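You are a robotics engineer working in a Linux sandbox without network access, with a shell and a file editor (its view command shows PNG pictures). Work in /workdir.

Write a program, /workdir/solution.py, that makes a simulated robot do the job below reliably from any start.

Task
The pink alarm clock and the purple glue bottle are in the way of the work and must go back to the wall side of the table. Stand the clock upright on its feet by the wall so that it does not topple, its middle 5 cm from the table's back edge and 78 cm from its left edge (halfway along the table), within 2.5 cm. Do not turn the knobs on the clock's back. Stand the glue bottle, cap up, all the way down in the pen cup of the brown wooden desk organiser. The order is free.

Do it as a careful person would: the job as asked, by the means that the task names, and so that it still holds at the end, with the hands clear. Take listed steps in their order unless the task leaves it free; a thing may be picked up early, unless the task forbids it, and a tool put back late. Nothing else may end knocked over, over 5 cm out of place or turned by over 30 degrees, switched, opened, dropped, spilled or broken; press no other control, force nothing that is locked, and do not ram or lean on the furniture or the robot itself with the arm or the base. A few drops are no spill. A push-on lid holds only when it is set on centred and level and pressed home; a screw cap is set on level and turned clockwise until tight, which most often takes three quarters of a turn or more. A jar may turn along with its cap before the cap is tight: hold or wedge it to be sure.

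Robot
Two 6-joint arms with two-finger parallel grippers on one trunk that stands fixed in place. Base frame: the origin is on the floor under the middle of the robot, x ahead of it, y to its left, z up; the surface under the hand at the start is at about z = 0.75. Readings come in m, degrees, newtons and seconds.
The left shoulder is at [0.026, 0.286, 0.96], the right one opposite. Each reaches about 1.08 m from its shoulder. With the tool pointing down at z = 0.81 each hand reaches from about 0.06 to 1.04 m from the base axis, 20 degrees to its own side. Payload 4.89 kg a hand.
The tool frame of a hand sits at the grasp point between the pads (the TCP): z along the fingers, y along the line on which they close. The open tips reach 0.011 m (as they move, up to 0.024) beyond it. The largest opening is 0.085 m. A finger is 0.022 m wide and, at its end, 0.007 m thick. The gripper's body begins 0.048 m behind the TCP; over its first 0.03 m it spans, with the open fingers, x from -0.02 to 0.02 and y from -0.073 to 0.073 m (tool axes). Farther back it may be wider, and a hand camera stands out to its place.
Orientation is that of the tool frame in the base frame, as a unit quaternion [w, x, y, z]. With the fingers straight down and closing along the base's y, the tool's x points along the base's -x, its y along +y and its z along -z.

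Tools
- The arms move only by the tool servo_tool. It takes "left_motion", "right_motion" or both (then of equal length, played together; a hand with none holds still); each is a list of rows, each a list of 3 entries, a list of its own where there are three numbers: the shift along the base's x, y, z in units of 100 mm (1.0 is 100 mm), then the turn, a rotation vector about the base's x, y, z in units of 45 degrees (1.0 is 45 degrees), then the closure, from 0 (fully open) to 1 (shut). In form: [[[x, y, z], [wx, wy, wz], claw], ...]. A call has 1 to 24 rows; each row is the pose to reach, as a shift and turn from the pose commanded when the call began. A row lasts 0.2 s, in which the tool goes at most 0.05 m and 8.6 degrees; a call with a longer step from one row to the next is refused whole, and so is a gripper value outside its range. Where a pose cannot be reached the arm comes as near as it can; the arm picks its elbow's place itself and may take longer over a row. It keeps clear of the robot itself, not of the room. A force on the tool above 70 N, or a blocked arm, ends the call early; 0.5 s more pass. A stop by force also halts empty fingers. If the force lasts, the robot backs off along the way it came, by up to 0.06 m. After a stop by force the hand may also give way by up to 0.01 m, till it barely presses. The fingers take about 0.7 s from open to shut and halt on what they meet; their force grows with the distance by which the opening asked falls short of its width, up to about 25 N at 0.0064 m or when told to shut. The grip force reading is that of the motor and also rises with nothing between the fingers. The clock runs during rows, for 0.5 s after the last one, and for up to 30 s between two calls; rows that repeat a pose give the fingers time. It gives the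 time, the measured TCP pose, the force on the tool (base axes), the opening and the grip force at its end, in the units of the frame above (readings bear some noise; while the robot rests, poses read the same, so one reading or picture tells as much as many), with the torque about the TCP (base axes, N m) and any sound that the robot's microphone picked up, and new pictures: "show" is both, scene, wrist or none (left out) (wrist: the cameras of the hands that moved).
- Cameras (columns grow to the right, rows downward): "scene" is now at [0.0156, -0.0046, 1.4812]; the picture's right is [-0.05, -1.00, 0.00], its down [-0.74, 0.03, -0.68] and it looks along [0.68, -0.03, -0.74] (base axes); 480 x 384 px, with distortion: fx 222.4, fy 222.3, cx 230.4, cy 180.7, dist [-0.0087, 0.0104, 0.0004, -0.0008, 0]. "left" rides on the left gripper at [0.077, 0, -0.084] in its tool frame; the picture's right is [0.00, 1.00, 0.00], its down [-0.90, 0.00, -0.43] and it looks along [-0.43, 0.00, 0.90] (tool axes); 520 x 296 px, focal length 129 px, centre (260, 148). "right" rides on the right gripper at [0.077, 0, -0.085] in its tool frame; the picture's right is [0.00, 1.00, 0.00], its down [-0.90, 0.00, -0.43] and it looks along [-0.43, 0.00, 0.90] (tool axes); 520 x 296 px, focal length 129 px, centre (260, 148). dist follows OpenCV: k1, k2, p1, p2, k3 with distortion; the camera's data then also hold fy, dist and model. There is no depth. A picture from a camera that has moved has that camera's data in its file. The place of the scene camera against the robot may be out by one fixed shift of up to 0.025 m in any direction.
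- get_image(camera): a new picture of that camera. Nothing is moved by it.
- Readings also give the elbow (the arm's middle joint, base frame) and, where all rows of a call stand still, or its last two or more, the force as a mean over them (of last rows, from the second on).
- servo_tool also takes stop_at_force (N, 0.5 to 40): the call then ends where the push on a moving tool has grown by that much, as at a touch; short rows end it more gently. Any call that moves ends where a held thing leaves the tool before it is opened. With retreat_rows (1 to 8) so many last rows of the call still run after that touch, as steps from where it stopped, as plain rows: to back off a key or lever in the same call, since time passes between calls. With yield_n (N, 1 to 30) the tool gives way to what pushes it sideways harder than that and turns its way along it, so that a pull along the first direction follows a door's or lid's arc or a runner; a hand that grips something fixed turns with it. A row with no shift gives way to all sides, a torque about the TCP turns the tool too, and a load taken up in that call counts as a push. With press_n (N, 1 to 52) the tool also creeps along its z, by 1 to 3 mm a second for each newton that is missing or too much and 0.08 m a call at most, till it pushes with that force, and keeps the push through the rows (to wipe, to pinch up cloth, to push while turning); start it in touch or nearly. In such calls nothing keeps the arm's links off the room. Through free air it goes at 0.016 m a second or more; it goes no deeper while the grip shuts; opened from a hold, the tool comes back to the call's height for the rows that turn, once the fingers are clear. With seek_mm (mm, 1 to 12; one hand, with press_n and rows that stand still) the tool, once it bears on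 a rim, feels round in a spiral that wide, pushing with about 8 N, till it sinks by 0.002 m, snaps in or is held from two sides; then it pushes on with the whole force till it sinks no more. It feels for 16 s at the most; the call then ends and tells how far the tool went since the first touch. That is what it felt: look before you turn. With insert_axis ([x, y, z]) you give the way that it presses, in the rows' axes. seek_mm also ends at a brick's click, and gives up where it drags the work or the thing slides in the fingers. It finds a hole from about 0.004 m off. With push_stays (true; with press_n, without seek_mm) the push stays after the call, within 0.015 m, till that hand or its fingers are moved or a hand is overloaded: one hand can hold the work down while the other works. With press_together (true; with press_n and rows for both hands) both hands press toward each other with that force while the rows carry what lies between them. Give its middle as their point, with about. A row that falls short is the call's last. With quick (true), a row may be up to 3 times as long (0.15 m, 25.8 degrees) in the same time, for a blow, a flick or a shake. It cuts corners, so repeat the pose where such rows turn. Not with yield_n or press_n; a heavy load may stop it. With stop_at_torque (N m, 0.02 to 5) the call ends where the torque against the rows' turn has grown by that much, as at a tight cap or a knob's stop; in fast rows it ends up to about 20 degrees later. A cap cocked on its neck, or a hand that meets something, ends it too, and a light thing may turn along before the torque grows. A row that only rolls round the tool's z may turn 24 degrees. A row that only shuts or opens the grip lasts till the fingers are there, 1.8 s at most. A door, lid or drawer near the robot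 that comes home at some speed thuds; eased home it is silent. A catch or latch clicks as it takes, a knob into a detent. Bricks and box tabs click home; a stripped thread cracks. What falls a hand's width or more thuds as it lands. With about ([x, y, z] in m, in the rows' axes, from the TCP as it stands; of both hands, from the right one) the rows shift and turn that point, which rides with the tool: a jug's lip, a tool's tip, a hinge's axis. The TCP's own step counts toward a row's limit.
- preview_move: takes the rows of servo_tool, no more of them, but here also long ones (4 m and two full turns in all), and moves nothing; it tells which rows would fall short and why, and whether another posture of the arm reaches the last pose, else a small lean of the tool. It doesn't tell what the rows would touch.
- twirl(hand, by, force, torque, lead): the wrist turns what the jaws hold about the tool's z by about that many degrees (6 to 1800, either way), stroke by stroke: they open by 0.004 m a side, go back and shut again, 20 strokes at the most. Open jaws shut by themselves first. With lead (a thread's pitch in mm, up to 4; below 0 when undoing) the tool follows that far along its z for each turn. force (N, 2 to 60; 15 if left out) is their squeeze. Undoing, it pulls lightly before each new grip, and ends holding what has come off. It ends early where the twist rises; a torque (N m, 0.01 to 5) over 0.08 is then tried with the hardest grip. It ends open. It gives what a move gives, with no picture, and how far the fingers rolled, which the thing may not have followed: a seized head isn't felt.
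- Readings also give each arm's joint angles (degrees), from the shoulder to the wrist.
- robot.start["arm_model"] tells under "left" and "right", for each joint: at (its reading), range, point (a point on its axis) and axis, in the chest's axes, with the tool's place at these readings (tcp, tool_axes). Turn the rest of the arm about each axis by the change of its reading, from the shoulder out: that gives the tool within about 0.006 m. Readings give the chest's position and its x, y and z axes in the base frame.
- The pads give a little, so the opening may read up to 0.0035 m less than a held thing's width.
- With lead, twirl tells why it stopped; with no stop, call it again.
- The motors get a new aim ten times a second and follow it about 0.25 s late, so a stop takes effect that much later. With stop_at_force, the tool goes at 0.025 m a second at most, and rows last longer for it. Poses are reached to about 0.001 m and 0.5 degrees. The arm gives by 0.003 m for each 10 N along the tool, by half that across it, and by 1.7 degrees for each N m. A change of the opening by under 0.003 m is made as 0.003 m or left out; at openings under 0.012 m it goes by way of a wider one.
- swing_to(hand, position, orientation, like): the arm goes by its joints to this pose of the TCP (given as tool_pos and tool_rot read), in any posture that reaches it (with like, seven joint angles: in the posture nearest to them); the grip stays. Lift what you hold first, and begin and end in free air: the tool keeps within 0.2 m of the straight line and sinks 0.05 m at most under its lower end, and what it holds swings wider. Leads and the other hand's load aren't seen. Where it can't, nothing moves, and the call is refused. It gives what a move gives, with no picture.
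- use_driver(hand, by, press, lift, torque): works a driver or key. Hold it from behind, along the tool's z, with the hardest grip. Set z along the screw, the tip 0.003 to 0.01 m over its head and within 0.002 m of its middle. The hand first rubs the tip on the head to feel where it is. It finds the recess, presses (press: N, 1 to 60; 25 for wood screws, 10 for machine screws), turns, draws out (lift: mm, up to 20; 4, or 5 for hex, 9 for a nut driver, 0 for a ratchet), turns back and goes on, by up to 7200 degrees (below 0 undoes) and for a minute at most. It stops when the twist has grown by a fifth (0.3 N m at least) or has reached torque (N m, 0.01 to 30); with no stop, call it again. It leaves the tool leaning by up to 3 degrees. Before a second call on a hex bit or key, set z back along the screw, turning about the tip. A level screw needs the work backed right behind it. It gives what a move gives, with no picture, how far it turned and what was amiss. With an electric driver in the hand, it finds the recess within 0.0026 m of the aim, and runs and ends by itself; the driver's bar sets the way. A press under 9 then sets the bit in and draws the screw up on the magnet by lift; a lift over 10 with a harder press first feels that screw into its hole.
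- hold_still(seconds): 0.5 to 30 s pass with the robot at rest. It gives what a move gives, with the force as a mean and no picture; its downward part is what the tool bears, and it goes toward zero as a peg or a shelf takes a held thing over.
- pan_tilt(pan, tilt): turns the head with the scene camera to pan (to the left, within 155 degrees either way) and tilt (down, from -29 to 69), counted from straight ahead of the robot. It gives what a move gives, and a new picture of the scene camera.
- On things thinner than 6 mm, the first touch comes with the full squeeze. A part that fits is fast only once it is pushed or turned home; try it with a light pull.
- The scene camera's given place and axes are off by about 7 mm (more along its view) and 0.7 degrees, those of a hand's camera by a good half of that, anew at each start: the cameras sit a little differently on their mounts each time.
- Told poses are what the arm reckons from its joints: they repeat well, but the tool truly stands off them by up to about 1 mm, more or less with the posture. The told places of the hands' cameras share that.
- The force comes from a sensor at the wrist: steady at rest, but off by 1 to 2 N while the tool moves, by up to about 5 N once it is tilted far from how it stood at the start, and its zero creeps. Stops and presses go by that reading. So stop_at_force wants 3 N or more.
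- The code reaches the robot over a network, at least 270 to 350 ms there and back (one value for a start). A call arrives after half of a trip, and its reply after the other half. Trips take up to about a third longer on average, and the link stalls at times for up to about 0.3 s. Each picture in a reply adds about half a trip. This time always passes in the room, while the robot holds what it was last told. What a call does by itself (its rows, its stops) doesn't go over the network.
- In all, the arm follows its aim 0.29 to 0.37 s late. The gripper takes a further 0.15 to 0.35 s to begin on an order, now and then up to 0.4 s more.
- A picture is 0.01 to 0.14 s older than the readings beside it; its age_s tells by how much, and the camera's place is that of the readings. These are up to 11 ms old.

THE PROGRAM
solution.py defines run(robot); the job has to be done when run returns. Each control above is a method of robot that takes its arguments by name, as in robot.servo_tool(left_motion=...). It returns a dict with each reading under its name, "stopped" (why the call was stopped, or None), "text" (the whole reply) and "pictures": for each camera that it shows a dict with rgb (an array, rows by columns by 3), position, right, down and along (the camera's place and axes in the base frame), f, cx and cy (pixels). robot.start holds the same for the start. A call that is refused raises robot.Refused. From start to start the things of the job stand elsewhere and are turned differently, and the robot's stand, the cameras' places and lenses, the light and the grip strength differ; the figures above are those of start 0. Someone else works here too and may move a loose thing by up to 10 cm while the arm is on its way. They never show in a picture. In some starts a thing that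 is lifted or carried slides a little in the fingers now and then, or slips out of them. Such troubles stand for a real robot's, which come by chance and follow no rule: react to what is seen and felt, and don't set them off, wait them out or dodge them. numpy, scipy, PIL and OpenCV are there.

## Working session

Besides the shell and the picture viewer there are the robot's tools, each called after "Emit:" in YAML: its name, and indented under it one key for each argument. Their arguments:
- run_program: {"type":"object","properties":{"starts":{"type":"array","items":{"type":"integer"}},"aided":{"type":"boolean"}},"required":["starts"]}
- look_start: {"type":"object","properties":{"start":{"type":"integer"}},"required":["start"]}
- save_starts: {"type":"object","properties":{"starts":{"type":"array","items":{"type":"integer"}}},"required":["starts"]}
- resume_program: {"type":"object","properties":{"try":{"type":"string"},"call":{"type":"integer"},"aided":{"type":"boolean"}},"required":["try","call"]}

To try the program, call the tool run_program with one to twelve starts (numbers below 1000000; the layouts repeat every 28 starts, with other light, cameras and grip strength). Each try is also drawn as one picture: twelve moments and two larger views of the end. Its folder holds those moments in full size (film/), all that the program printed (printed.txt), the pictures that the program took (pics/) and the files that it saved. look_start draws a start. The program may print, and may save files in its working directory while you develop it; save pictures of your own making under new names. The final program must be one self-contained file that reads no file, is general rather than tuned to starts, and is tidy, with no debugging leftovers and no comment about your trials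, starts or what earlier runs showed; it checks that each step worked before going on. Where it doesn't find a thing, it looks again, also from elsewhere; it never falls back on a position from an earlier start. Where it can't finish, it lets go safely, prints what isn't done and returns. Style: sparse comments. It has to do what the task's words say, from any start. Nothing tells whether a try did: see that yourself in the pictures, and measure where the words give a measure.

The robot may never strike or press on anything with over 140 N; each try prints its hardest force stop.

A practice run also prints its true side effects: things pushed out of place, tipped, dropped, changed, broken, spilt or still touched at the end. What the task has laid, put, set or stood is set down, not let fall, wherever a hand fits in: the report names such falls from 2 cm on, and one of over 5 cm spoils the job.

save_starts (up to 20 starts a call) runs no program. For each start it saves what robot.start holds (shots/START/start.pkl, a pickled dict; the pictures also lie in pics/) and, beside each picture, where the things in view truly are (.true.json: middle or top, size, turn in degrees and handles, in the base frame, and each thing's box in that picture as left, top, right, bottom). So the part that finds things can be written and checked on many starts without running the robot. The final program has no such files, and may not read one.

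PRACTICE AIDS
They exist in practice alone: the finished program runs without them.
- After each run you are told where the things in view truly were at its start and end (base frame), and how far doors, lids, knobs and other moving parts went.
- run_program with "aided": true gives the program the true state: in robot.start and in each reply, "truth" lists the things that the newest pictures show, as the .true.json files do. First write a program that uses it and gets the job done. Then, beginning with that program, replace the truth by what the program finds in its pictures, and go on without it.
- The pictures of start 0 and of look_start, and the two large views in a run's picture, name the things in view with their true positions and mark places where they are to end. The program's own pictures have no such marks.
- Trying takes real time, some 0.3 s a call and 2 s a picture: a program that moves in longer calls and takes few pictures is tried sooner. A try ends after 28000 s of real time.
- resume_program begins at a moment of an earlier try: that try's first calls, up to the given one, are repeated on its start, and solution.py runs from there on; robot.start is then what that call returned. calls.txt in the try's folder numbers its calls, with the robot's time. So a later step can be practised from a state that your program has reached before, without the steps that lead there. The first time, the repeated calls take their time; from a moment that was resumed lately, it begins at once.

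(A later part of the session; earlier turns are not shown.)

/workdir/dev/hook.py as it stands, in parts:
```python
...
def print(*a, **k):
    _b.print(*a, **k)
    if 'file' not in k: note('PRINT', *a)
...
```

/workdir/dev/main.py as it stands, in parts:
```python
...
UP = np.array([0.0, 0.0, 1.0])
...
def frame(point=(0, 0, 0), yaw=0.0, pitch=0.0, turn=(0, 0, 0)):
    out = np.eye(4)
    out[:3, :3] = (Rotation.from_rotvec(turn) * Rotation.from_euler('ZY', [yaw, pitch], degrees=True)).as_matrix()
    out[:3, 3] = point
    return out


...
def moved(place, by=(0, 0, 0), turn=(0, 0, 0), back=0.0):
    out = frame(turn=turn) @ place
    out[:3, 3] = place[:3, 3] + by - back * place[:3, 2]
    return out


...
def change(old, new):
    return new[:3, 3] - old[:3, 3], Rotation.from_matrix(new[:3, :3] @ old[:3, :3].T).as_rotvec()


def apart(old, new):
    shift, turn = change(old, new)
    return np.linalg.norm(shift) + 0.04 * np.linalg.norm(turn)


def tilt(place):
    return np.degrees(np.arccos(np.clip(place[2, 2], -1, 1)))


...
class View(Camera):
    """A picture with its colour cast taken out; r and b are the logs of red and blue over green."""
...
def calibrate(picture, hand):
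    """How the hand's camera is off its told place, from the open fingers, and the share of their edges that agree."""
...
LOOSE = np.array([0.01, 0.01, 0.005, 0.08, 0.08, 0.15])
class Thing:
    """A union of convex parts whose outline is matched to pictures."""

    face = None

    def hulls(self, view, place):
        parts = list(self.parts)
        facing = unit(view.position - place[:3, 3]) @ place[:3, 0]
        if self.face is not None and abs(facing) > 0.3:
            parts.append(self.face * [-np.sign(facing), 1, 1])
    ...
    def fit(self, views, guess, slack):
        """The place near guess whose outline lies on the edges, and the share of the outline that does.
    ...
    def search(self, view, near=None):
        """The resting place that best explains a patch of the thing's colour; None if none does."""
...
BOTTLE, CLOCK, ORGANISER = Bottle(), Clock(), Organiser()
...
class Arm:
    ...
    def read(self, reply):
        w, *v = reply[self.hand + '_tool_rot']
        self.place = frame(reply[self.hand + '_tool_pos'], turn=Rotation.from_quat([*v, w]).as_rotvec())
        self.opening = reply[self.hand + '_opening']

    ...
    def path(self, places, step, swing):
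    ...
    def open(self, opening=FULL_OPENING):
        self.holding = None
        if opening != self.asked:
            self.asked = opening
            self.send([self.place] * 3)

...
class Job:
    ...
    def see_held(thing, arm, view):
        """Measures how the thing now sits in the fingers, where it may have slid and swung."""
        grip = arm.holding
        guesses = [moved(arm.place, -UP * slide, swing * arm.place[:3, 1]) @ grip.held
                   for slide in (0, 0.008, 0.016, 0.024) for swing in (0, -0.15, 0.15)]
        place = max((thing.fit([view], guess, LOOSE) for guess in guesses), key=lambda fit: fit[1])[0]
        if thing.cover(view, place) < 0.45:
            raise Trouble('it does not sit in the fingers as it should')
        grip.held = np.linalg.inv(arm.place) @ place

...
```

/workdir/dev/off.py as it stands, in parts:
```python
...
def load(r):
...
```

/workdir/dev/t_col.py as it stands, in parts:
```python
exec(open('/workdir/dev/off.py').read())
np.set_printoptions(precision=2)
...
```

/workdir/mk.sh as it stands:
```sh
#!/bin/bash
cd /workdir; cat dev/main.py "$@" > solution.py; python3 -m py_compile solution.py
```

View /tmp/a.png

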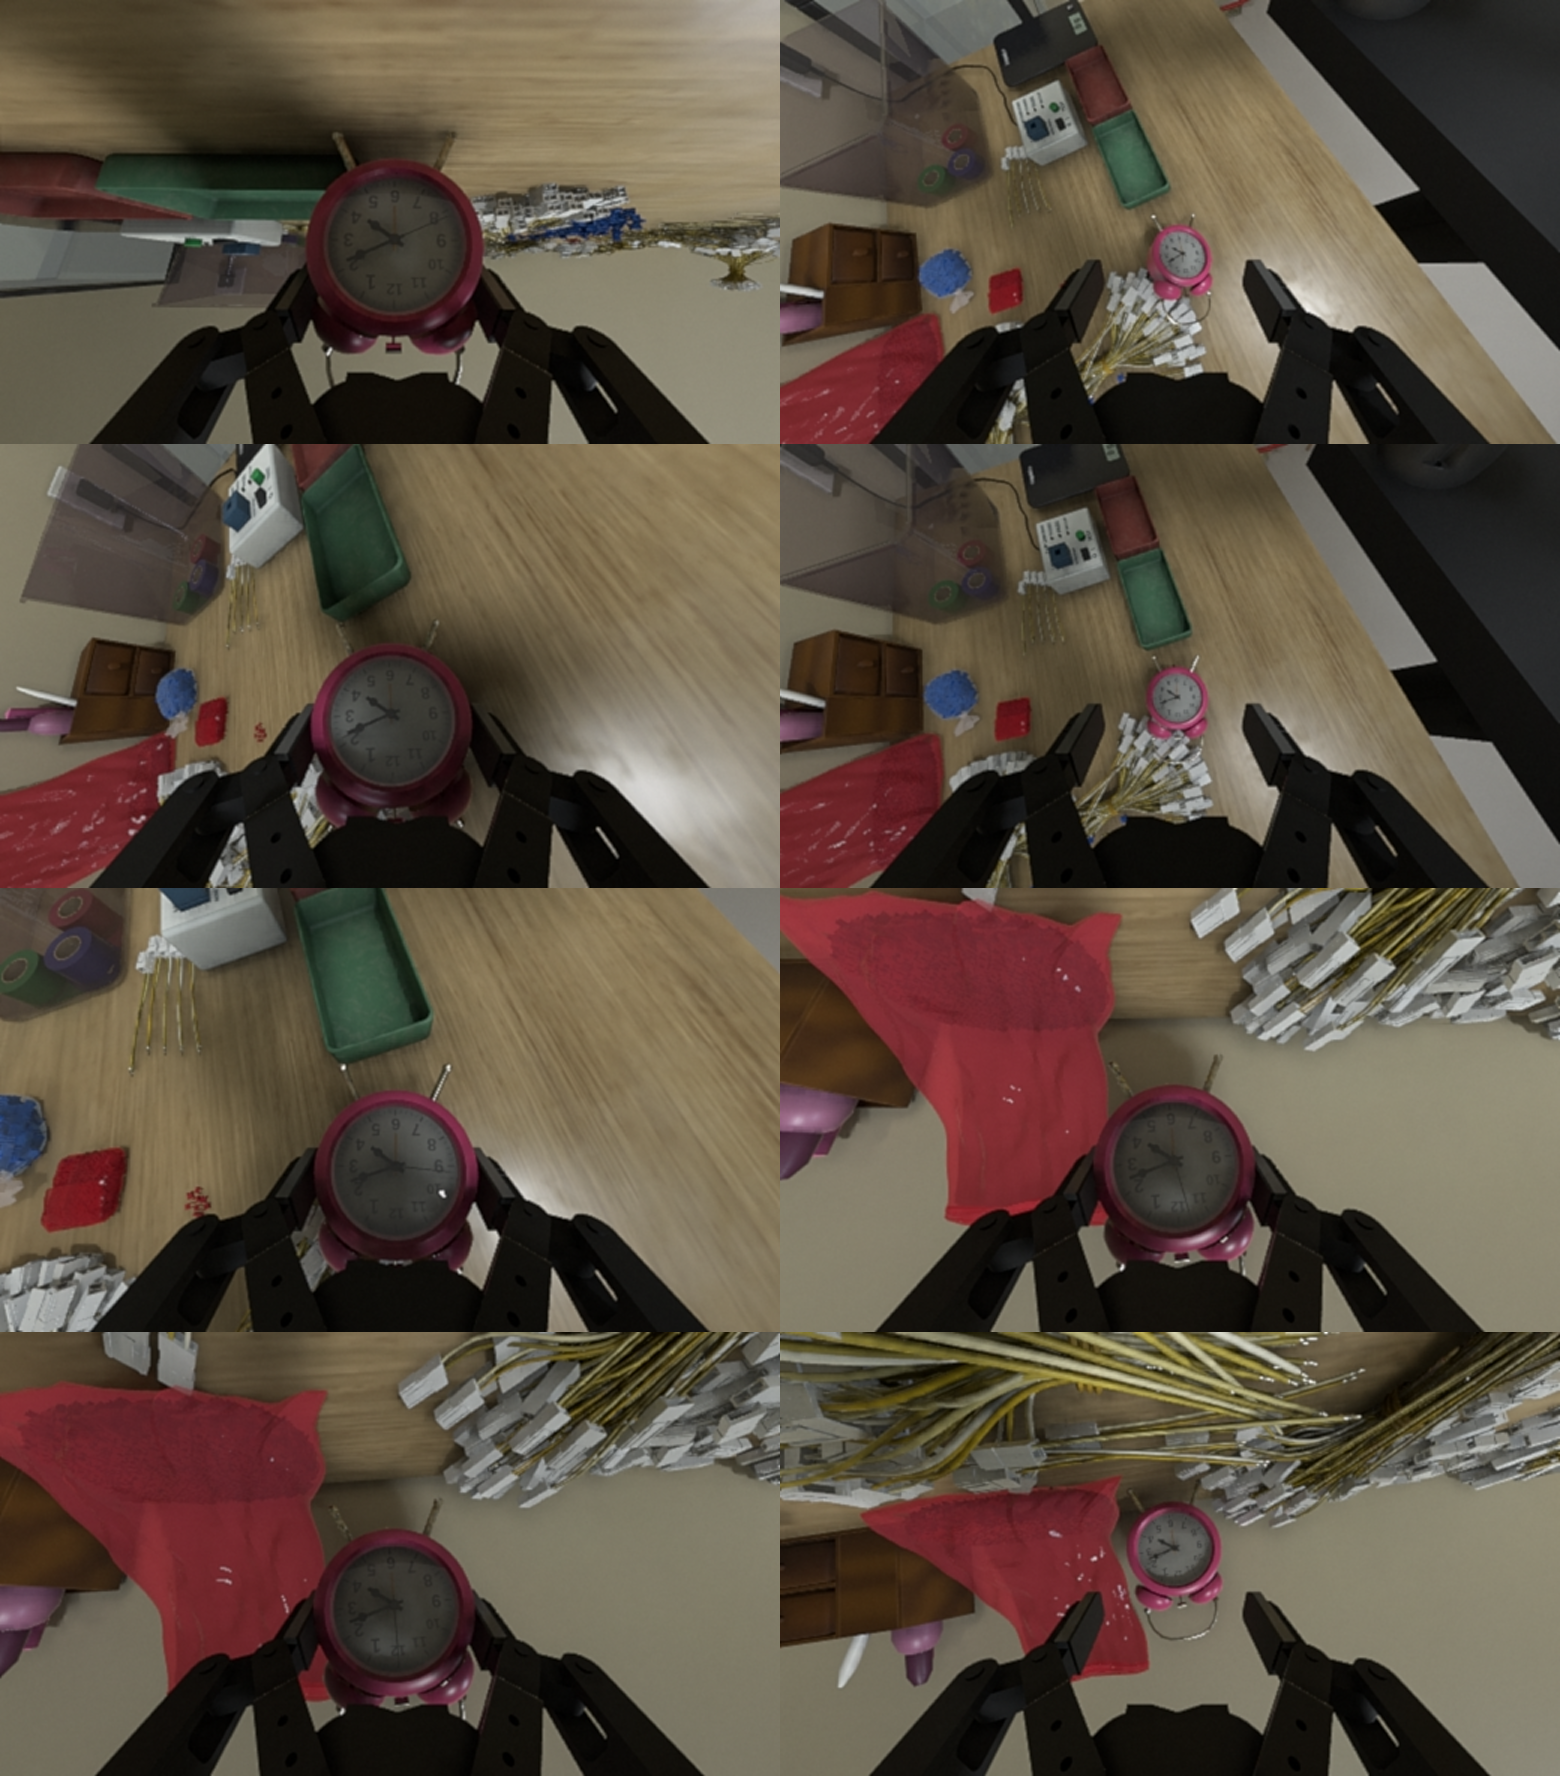

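```bash
cd /workdir && cat > dev/t_held.py <<'E'
import sys,pickle,numpy as np
sys.path.insert(0,'/workdir/dev')
from main import *
np.set_printoptions(suppress=True,precision=1,linewidth=200)
def armplace(r,h):
    w,*v=r[h+'_tool_rot']; return frame(r[h+'_tool_pos'],turn=Rotation.from_quat([*v,w]).as_rotvec())
L=pickle.load(open('runs/035_start28/calls.pkl','rb'))
fix=calibrate(L[4][2]['pictures']['right'],'right')[0]
pre=CLOCK.search(View(L[96][2]['pictures']['right'],fix))
pre=CLOCK.fit([View(L[k][2]['pictures']['right'],fix) for k in (94,96)],pre,LOOSE)[0]
held=np.linalg.inv(armplace(L[98][2],'right'))@pre
for k in (99,104,106):
    hand=armplace(L[k-1][2],'right'); view=View(L[k][2]['pictures']['right'],fix)
    print(k)
    for slide in (0,0.008,0.016):
        for swing in (0,-0.15,0.15):
            p,q=CLOCK.fit([view],moved(hand,-UP*slide,swing*hand[:3,1])@held,LOOSE)
            s,t=change(hand@held,p)
            print('  ',slide,swing,'q %.2f'%q,s*1000,np.degrees(t))
E
python3 dev/t_held.py
```

```text
99
   0 0 q 0.72 [ 0.1 -0.2 -1.4] [ 1.9 -0.6  0.8]
   0 -0.15 q 0.72 [ 0.1 -0.1 -1.5] [ 2.  -0.6  0.9]
   0 0.15 q 0.73 [ 0.1 -0.2 -1.4] [ 1.7 -0.6  0.8]
   0.008 0 q 0.71 [ 0.1 -0.2 -1.5] [ 1.9 -0.6  0.8]
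   0.008 -0.15 q 0.70 [ 0.1 -0.1 -1.5] [ 2.  -0.6  0.8]
   0.008 0.15 q 0.73 [-0.2 -0.2 -1.6] [ 1.5  1.1 -1.4]
   0.016 0 q 0.67 [-0.2 -0.4 -1.9] [ 0.8  1.7 -0.9]
   0.016 -0.15 q 0.71 [-0.  -0.2 -1.7] [ 1.8  0.2 -0.5]
   0.016 0.15 q 0.56 [-0.9 -1.7 -1.9] [-8.7  6.2  3.2]
104
   0 0 q 0.72 [ 3.  -0.2 -2.4] [-3.7  0.9  0.8]
   0 -0.15 q 0.73 [ 3.  -0.2 -2.4] [-3.8  0.8  0.8]
   0 0.15 q 0.72 [ 2.9 -0.1 -2.4] [-3.7  1.2  1. ]
   0.008 0 q 0.72 [ 3.  -0.1 -2.4] [-3.7  1.   0.9]
   0.008 -0.15 q 0.71 [ 3.  -0.2 -2.4] [-3.7  0.8  0.8]
   0.008 0.15 q 0.71 [ 2.9  0.1 -2.6] [-3.3  1.9  2. ]
   0.016 0 q 0.41 [ 3.  -0.6 -7.6] [ 7.6 18.2 -2.1]
   0.016 -0.15 q 0.18 [  4.9  -0.4 -10.1] [  4.9   1.9 -10.6]
   0.016 0.15 q 0.41 [ 3.4 -0.9 -7.4] [ 6.1 17.7 -2.8]
106
   0 0 q 0.71 [ 2.9  0.2 -2.4] [-4.   0.5  0.7]
   0 -0.15 q 0.66 [ 2.5 -0.7 -1.9] [-5.  -2.2 -3.9]
   0 0.15 q 0.70 [ 2.8  0.2 -2.5] [-3.9  0.8  1.1]
   0.008 0 q 0.71 [ 2.9  0.2 -2.5] [-3.9  0.6  1. ]
   0.008 -0.15 q 0.71 [ 2.9  0.2 -2.4] [-3.9  0.4  0.7]
   0.008 0.15 q 0.69 [ 2.9  0.5 -2.7] [-3.3  2.   2.4]
   0.016 0 q 0.42 [ 3.1  0.1 -7.1] [ 9.1 16.6 -0.8]
   0.016 -0.15 q 0.13 [  3.    0.6 -13. ] [ 2.  -3.8 -6.2]
   0.016 0.15 q 0.51 [ 3.2 -0.  -6.4] [ 9.2 14.7 -1.1]
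```

```bash
cd /workdir && cat >> dev/t_held.py <<'E'
print('chain')
for k in (104,106):
    hand=armplace(L[k-1][2],'right'); view=View(L[k][2]['pictures']['right'],fix)
    fits=[CLOCK.fit([view],moved(hand,-UP*slide,swing*hand[:3,1])@held,LOOSE) for slide in (0,0.008,0.016,0.024) for swing in (0,-0.15,0.15)]
    for p,q in fits:
        s,t=change(hand@held,p); print('  q %.2f'%q,s*1000,np.degrees(t), '%.4f'%apart(hand@held,p))
    p=max(fits,key=lambda f:f[1])[0]; held=np.linalg.inv(hand)@p; print(k,tilt(p))
E
python3 dev/t_held.py | sed -n '/chain/,$p'; cat runs/035_start*/notes.txt runs/031_start*/notes.txt| grep "see_held the alarm" | awk '{print $(NF-5),$(NF-4),$(NF-3),$(NF-2),$(NF-1),$NF}' | tr '\n' ';' | cut -c1-2500
```

```text
chain
  q 0.72 [ 3.  -0.2 -2.4] [-3.7  0.9  0.8] 0.0066
  q 0.73 [ 3.  -0.2 -2.4] [-3.8  0.8  0.8] 0.0066
  q 0.72 [ 2.9 -0.1 -2.4] [-3.7  1.2  1. ] 0.0066
  q 0.72 [ 3.  -0.1 -2.4] [-3.7  1.   0.9] 0.0066
  q 0.71 [ 3.  -0.2 -2.4] [-3.7  0.8  0.8] 0.0066
  q 0.71 [ 2.9  0.1 -2.6] [-3.3  1.9  2. ] 0.0069
  q 0.41 [ 3.  -0.6 -7.6] [ 7.6 18.2 -2.1] 0.0221
  q 0.18 [  4.9  -0.4 -10.1] [  4.9   1.9 -10.6] 0.0195
  q 0.41 [ 3.4 -0.9 -7.4] [ 6.1 17.7 -2.8] 0.0214
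  q 0.14 [ -5.7  -1.3 -26. ] [-6.7  4.3  4.9] 0.0332
  q 0.14 [ -5.   -1.5 -26. ] [-7.1  2.4  4.7] 0.0327
  q 0.15 [ -8.2  -0.8 -25.6] [-5.9  9.7  2.8] 0.0351
104 3.7879974860168804
  q 0.70 [-0.2  0.3 -0.1] [-0.1 -0.1  0.1] 0.0005
  q 0.70 [-0.2  0.2 -0. ] [-0.3 -0.5 -0.2] 0.0007
  q 0.64 [-0.4  1.  -0.6] [1.1 2.5 3.7] 0.0044
  q 0.73 [ 0.2  0.7 -0.9] [0.2 3.7 3. ] 0.0045
  q 0.70 [-0.2  0.2 -0.1] [-0.2 -0.4 -0.1] 0.0006
  q 0.77 [ 0.4  0.2 -2.1] [-4.6  9.3  0.4] 0.0094
  q 0.41 [ 4.8  2.2 -5.2] [-4.6 11.6  4.2] 0.0166
  q 0.16 [  1.7   0.3 -10.7] [ 7.3 -1.5 -7.4] 0.0182
  q 0.32 [ 2.8  2.3 -7.4] [-0.3 20.   6.3] 0.0229
  q 0.14 [ -7.9  -0.3 -24.1] [-4.3  2.4  9.6] 0.0329
  q 0.14 [ -7.2  -0.5 -24.1] [-4.4  0.  10.2] 0.0329
  q 0.16 [-10.4   0.2 -23.9] [-3.6  7.8  6.9] 0.0337
106 10.374380644097517
tilt 1.6 held [17.4 -0.2 10.9];tilt 0.6 held [17.3 0.2 11.2];tilt 3.8 held [-1.6 0.3 10.1];tilt 10.4 held [-0.3 0.4 11.7];tilt 4.6 held [22.8 2.4 15.6];tilt 0.1 held [22.8 2.8 16.2];tilt 1.0 held [17. 0.4 10.9];tilt 0.5 held [16.7 0.4 11.1];2.2 held [16.1 0.5 11. ];tilt 0.2 held [16.5 1.3 11.3];tilt 1.0 held [16.2 0. 10.4];tilt 0.4 held [16.6 0.8 10.7];2.1 held [16.1 1.2 12. ];tilt 0.3 held [16.2 1.5 11.4];tilt 2.2 held [16.8 -0. 10.4];tilt 0.1 held [16.7 0.1 10.8];tilt 8.1 held [25.6 4.1 16.1];tilt 0.2 held [24.9 4.3 16.6];tilt 1.7 held [17.3 0.1 11.4];tilt 0.7 held [16.9 0.9 10.9];tilt 4.4 held [20.6 -1. 13.4];tilt 0.5 held [21. -1.1 13.8];1.2 held [16.8 -0.1 12. ];tilt 1.5 held [16.4 1.2 11.4];tilt 2.6 held [18.6 1.7 13.8];tilt 0.4 held [18.4 1.7 13.4];tilt 3.6 held [18.3 1.7 13.1];tilt 0.4 held [18. 1.7 13.1];tilt 2.9 held [18.4 -1.1 12.4];tilt 0.1 held [18.1 -1. 12.1];tilt 0.6 held [17.3 -0.5 11.4];tilt 0.9 held [17.2 -0.1 10.9];tilt 4.5 held [19.1 1. 11.9];tilt 0.7 held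 [18.6 1.4 12.3];tilt 3.8 held [19.9 0.5 13.8];tilt 0.5 held [19.9 1.7 13.3];tilt 2.7 held [17.3 -0.1 11.6];tilt 0.5 held [17.4 0.2 11.3];tilt 8.8 held [26. 4. 18.2];tilt 0.4 held [25.6 4.3 18.3];tilt 4.1 held [30.3 6.6 21.6];tilt 0.5 held [30.3 6.8 21.5];
```

```bash
cd /workdir && python3 - <<'E'
s=open('dev/main.py').read()
old="""        place = max((thing.fit([view], guess, LOOSE) for guess in guesses), key=lambda fit: fit[1])[0]
"""
new="""        fits = [thing.fit([view], guess, LOOSE) for guess in guesses]
        place = max(fits, key=lambda fit: fit[1] + 0.12 * (fit is fits[0]))[0]
"""
assert old in s
open('dev/main.py','w').write(s.replace(old,new))
E
./mk.sh dev/hook.py
cat > dev/summ.py <<'E'
import sys,re,pickle
for d in sys.argv[1:]:
    n=open(d+'/notes.txt').read().split('\n')
    out=[]
    last=None
    for i,l in enumerate(n):
        if 'see_held' in l:
            key=l.split()[2]
            if key!=last: out.append(key[0].upper()+re.search(r'held (\[.*\])',l[12:]).group(1).replace('  ',' ')+'t'+re.search(r'tilt ([\d.]+)',l).group(1))
            last=key
        elif 'PRINT' in l: out.append('!'+l.split(': ')[-1][:28]); last=None
        elif 'force on the tool' in l: out.append('F%.3f'%float(re.search(r'\[.*?, .*?, (.*?)\]',l).group(1)))
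        elif 'lower gap' in l: out.append('gap'+l.split()[-1])
        elif l.strip().startswith('plan'): out.append(l.split()[1][0]+l.split()[-1].split('.')[0])
    L=pickle.load(open(d+'/calls.pkl','rb'))
    gf=[round(max(c[2]['left_gripper_force'],c[2]['right_gripper_force'])) for i,c in enumerate(L) if c[0]=='servo_tool' and isinstance(c[2],dict) and L[i-1][0]=='get_image' and len(list(c[1].values())[0])==3 and max(c[2]['left_gripper_force'],c[2]['right_gripper_force'])>3]
    print(d.split('/')[-1],gf,' '.join(out))
E
python3 dev/summ.py runs/031_* runs/035_*
```

```text
031_start11 [39, 15] r135 G[17.2 0.5 29.1]t1.3 l130 A[18.6 1.7 13.8]t2.6 F0.834 gap0.0003
031_start13 [43, 12] l135 G[22.3 0.1 34.5]t0.5 l130 A[18.3 1.7 13.1]t3.6 F0.834 gap0.0009
031_start14 [41, 12, 12, 12, 12] r135 G[16.2 0.1 25.9]t1.6 F0.891 l130 !it slipped out of the finger l130 !it slipped out of the finger l130 !it slipped out of the finger l130 A[18.4 -1.1 12.4]t2.9 F0.833 gap0.0000
031_start17 [34, 10] r135 G[21.8 0.3 33.3]t1.6 F0.892 F0.892 l130 A[17.3 -0.5 11.4]t0.6 F0.834 gap0.0025
031_start3 [38, 16, 15, 14] r135 G[17.2 -0. 27.1]t2.8 F0.893 l130 !it slipped out of the finger l130 !it slipped out of the finger l130 A[19.1 1. 11.9]t4.5 F0.835 gap0.0015
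031_start5 [32, 31, 10] r135 !it slipped out of the finger r133 G[13.7 -0.3 30.5]t0.4 l130 A[19.9 0.5 13.8]t3.8 F0.835 gap0.0005
031_start6 [26, 10] r135 G[19.7 0.2 31.7]t1.9 F0.891 l130 A[17.3 -0.1 11.6]t2.7 F0.832 gap0.0009
031_start8 [42, 15] r135 G[17.8 -0.2 27.7]t1.8 l130 A[26.  4. 18.2]t8.8 F0.850 gap0.0076 F0.849 gap0.0007
035_start1 [32, 15] r125 G[17.2 1. 27.8]t4.2 l130 A[17.4 -0.2 10.9]t1.6 F0.832 gap0.0003
035_start28 [28, 13, 27, 27] r135 G[15.  0.4 31. ]t1.4 r130 !it slipped out of the finger r141 !it slipped out of the finger r142 A[-1.6 0.3 10.1]t3.8 F0.819 gap0.0027
035_start29 [42, 12] r125 G[23.7 0.6 31.8]t2.7 l130 A[22.8 2.4 15.6]t4.6 F0.842 gap0.0031
035_start31 [28, 9] r135 G[14.8 -0.4 29.7]t1.9 l130 A[17.  0.4 10.9]t1.0 F0.832 gap0.0012
035_start32 [42, 15] r135 G[13.4 1.1 30.6]t1.1 l130 A[16.1 0.5 11. ]t2.2 F0.831 gap0.0004
035_start33 [23, 7] r135 G[14.6 -0.2 30.9]t1.7 l130 A[16.2 0. 10.4]t1.0 F0.830 gap-0.0006
035_start35 [21, 8] l135 G[15.4 0.8 30.2]t2.1 l130 A[16.1 1.2 12. ]t2.1 F0.831 gap0.0007
035_start36 [33, 17] r135 G[14.3 0. 28.6]t0.4 l130 A[16.8 -0. 10.4]t2.2 F0.831 gap0.0006
035_start38 [24, 10] r135 G[18.1 0. 34.3]t0.8 l130 A[25.6 4.1 16.1]t8.1 F0.842 gap0.0007
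035_start40 [26, 9] r135 G[13.8 -0.1 30.1]t3.2 l130 A[17.3 0.1 11.4]t1.7 F0.832 gap0.0008
035_start43 [44, 16] r135 G[19.5 0.1 34.7]t0.2 l130 A[20.6 -1. 13.4]t4.4 F0.836 gap0.0004
035_start44 [29, 13] r135 G[14. -0. 30.3]t0.9 l130 A[16.8 -0.1 12. ]t1.2 F0.832 gap0.0011
```

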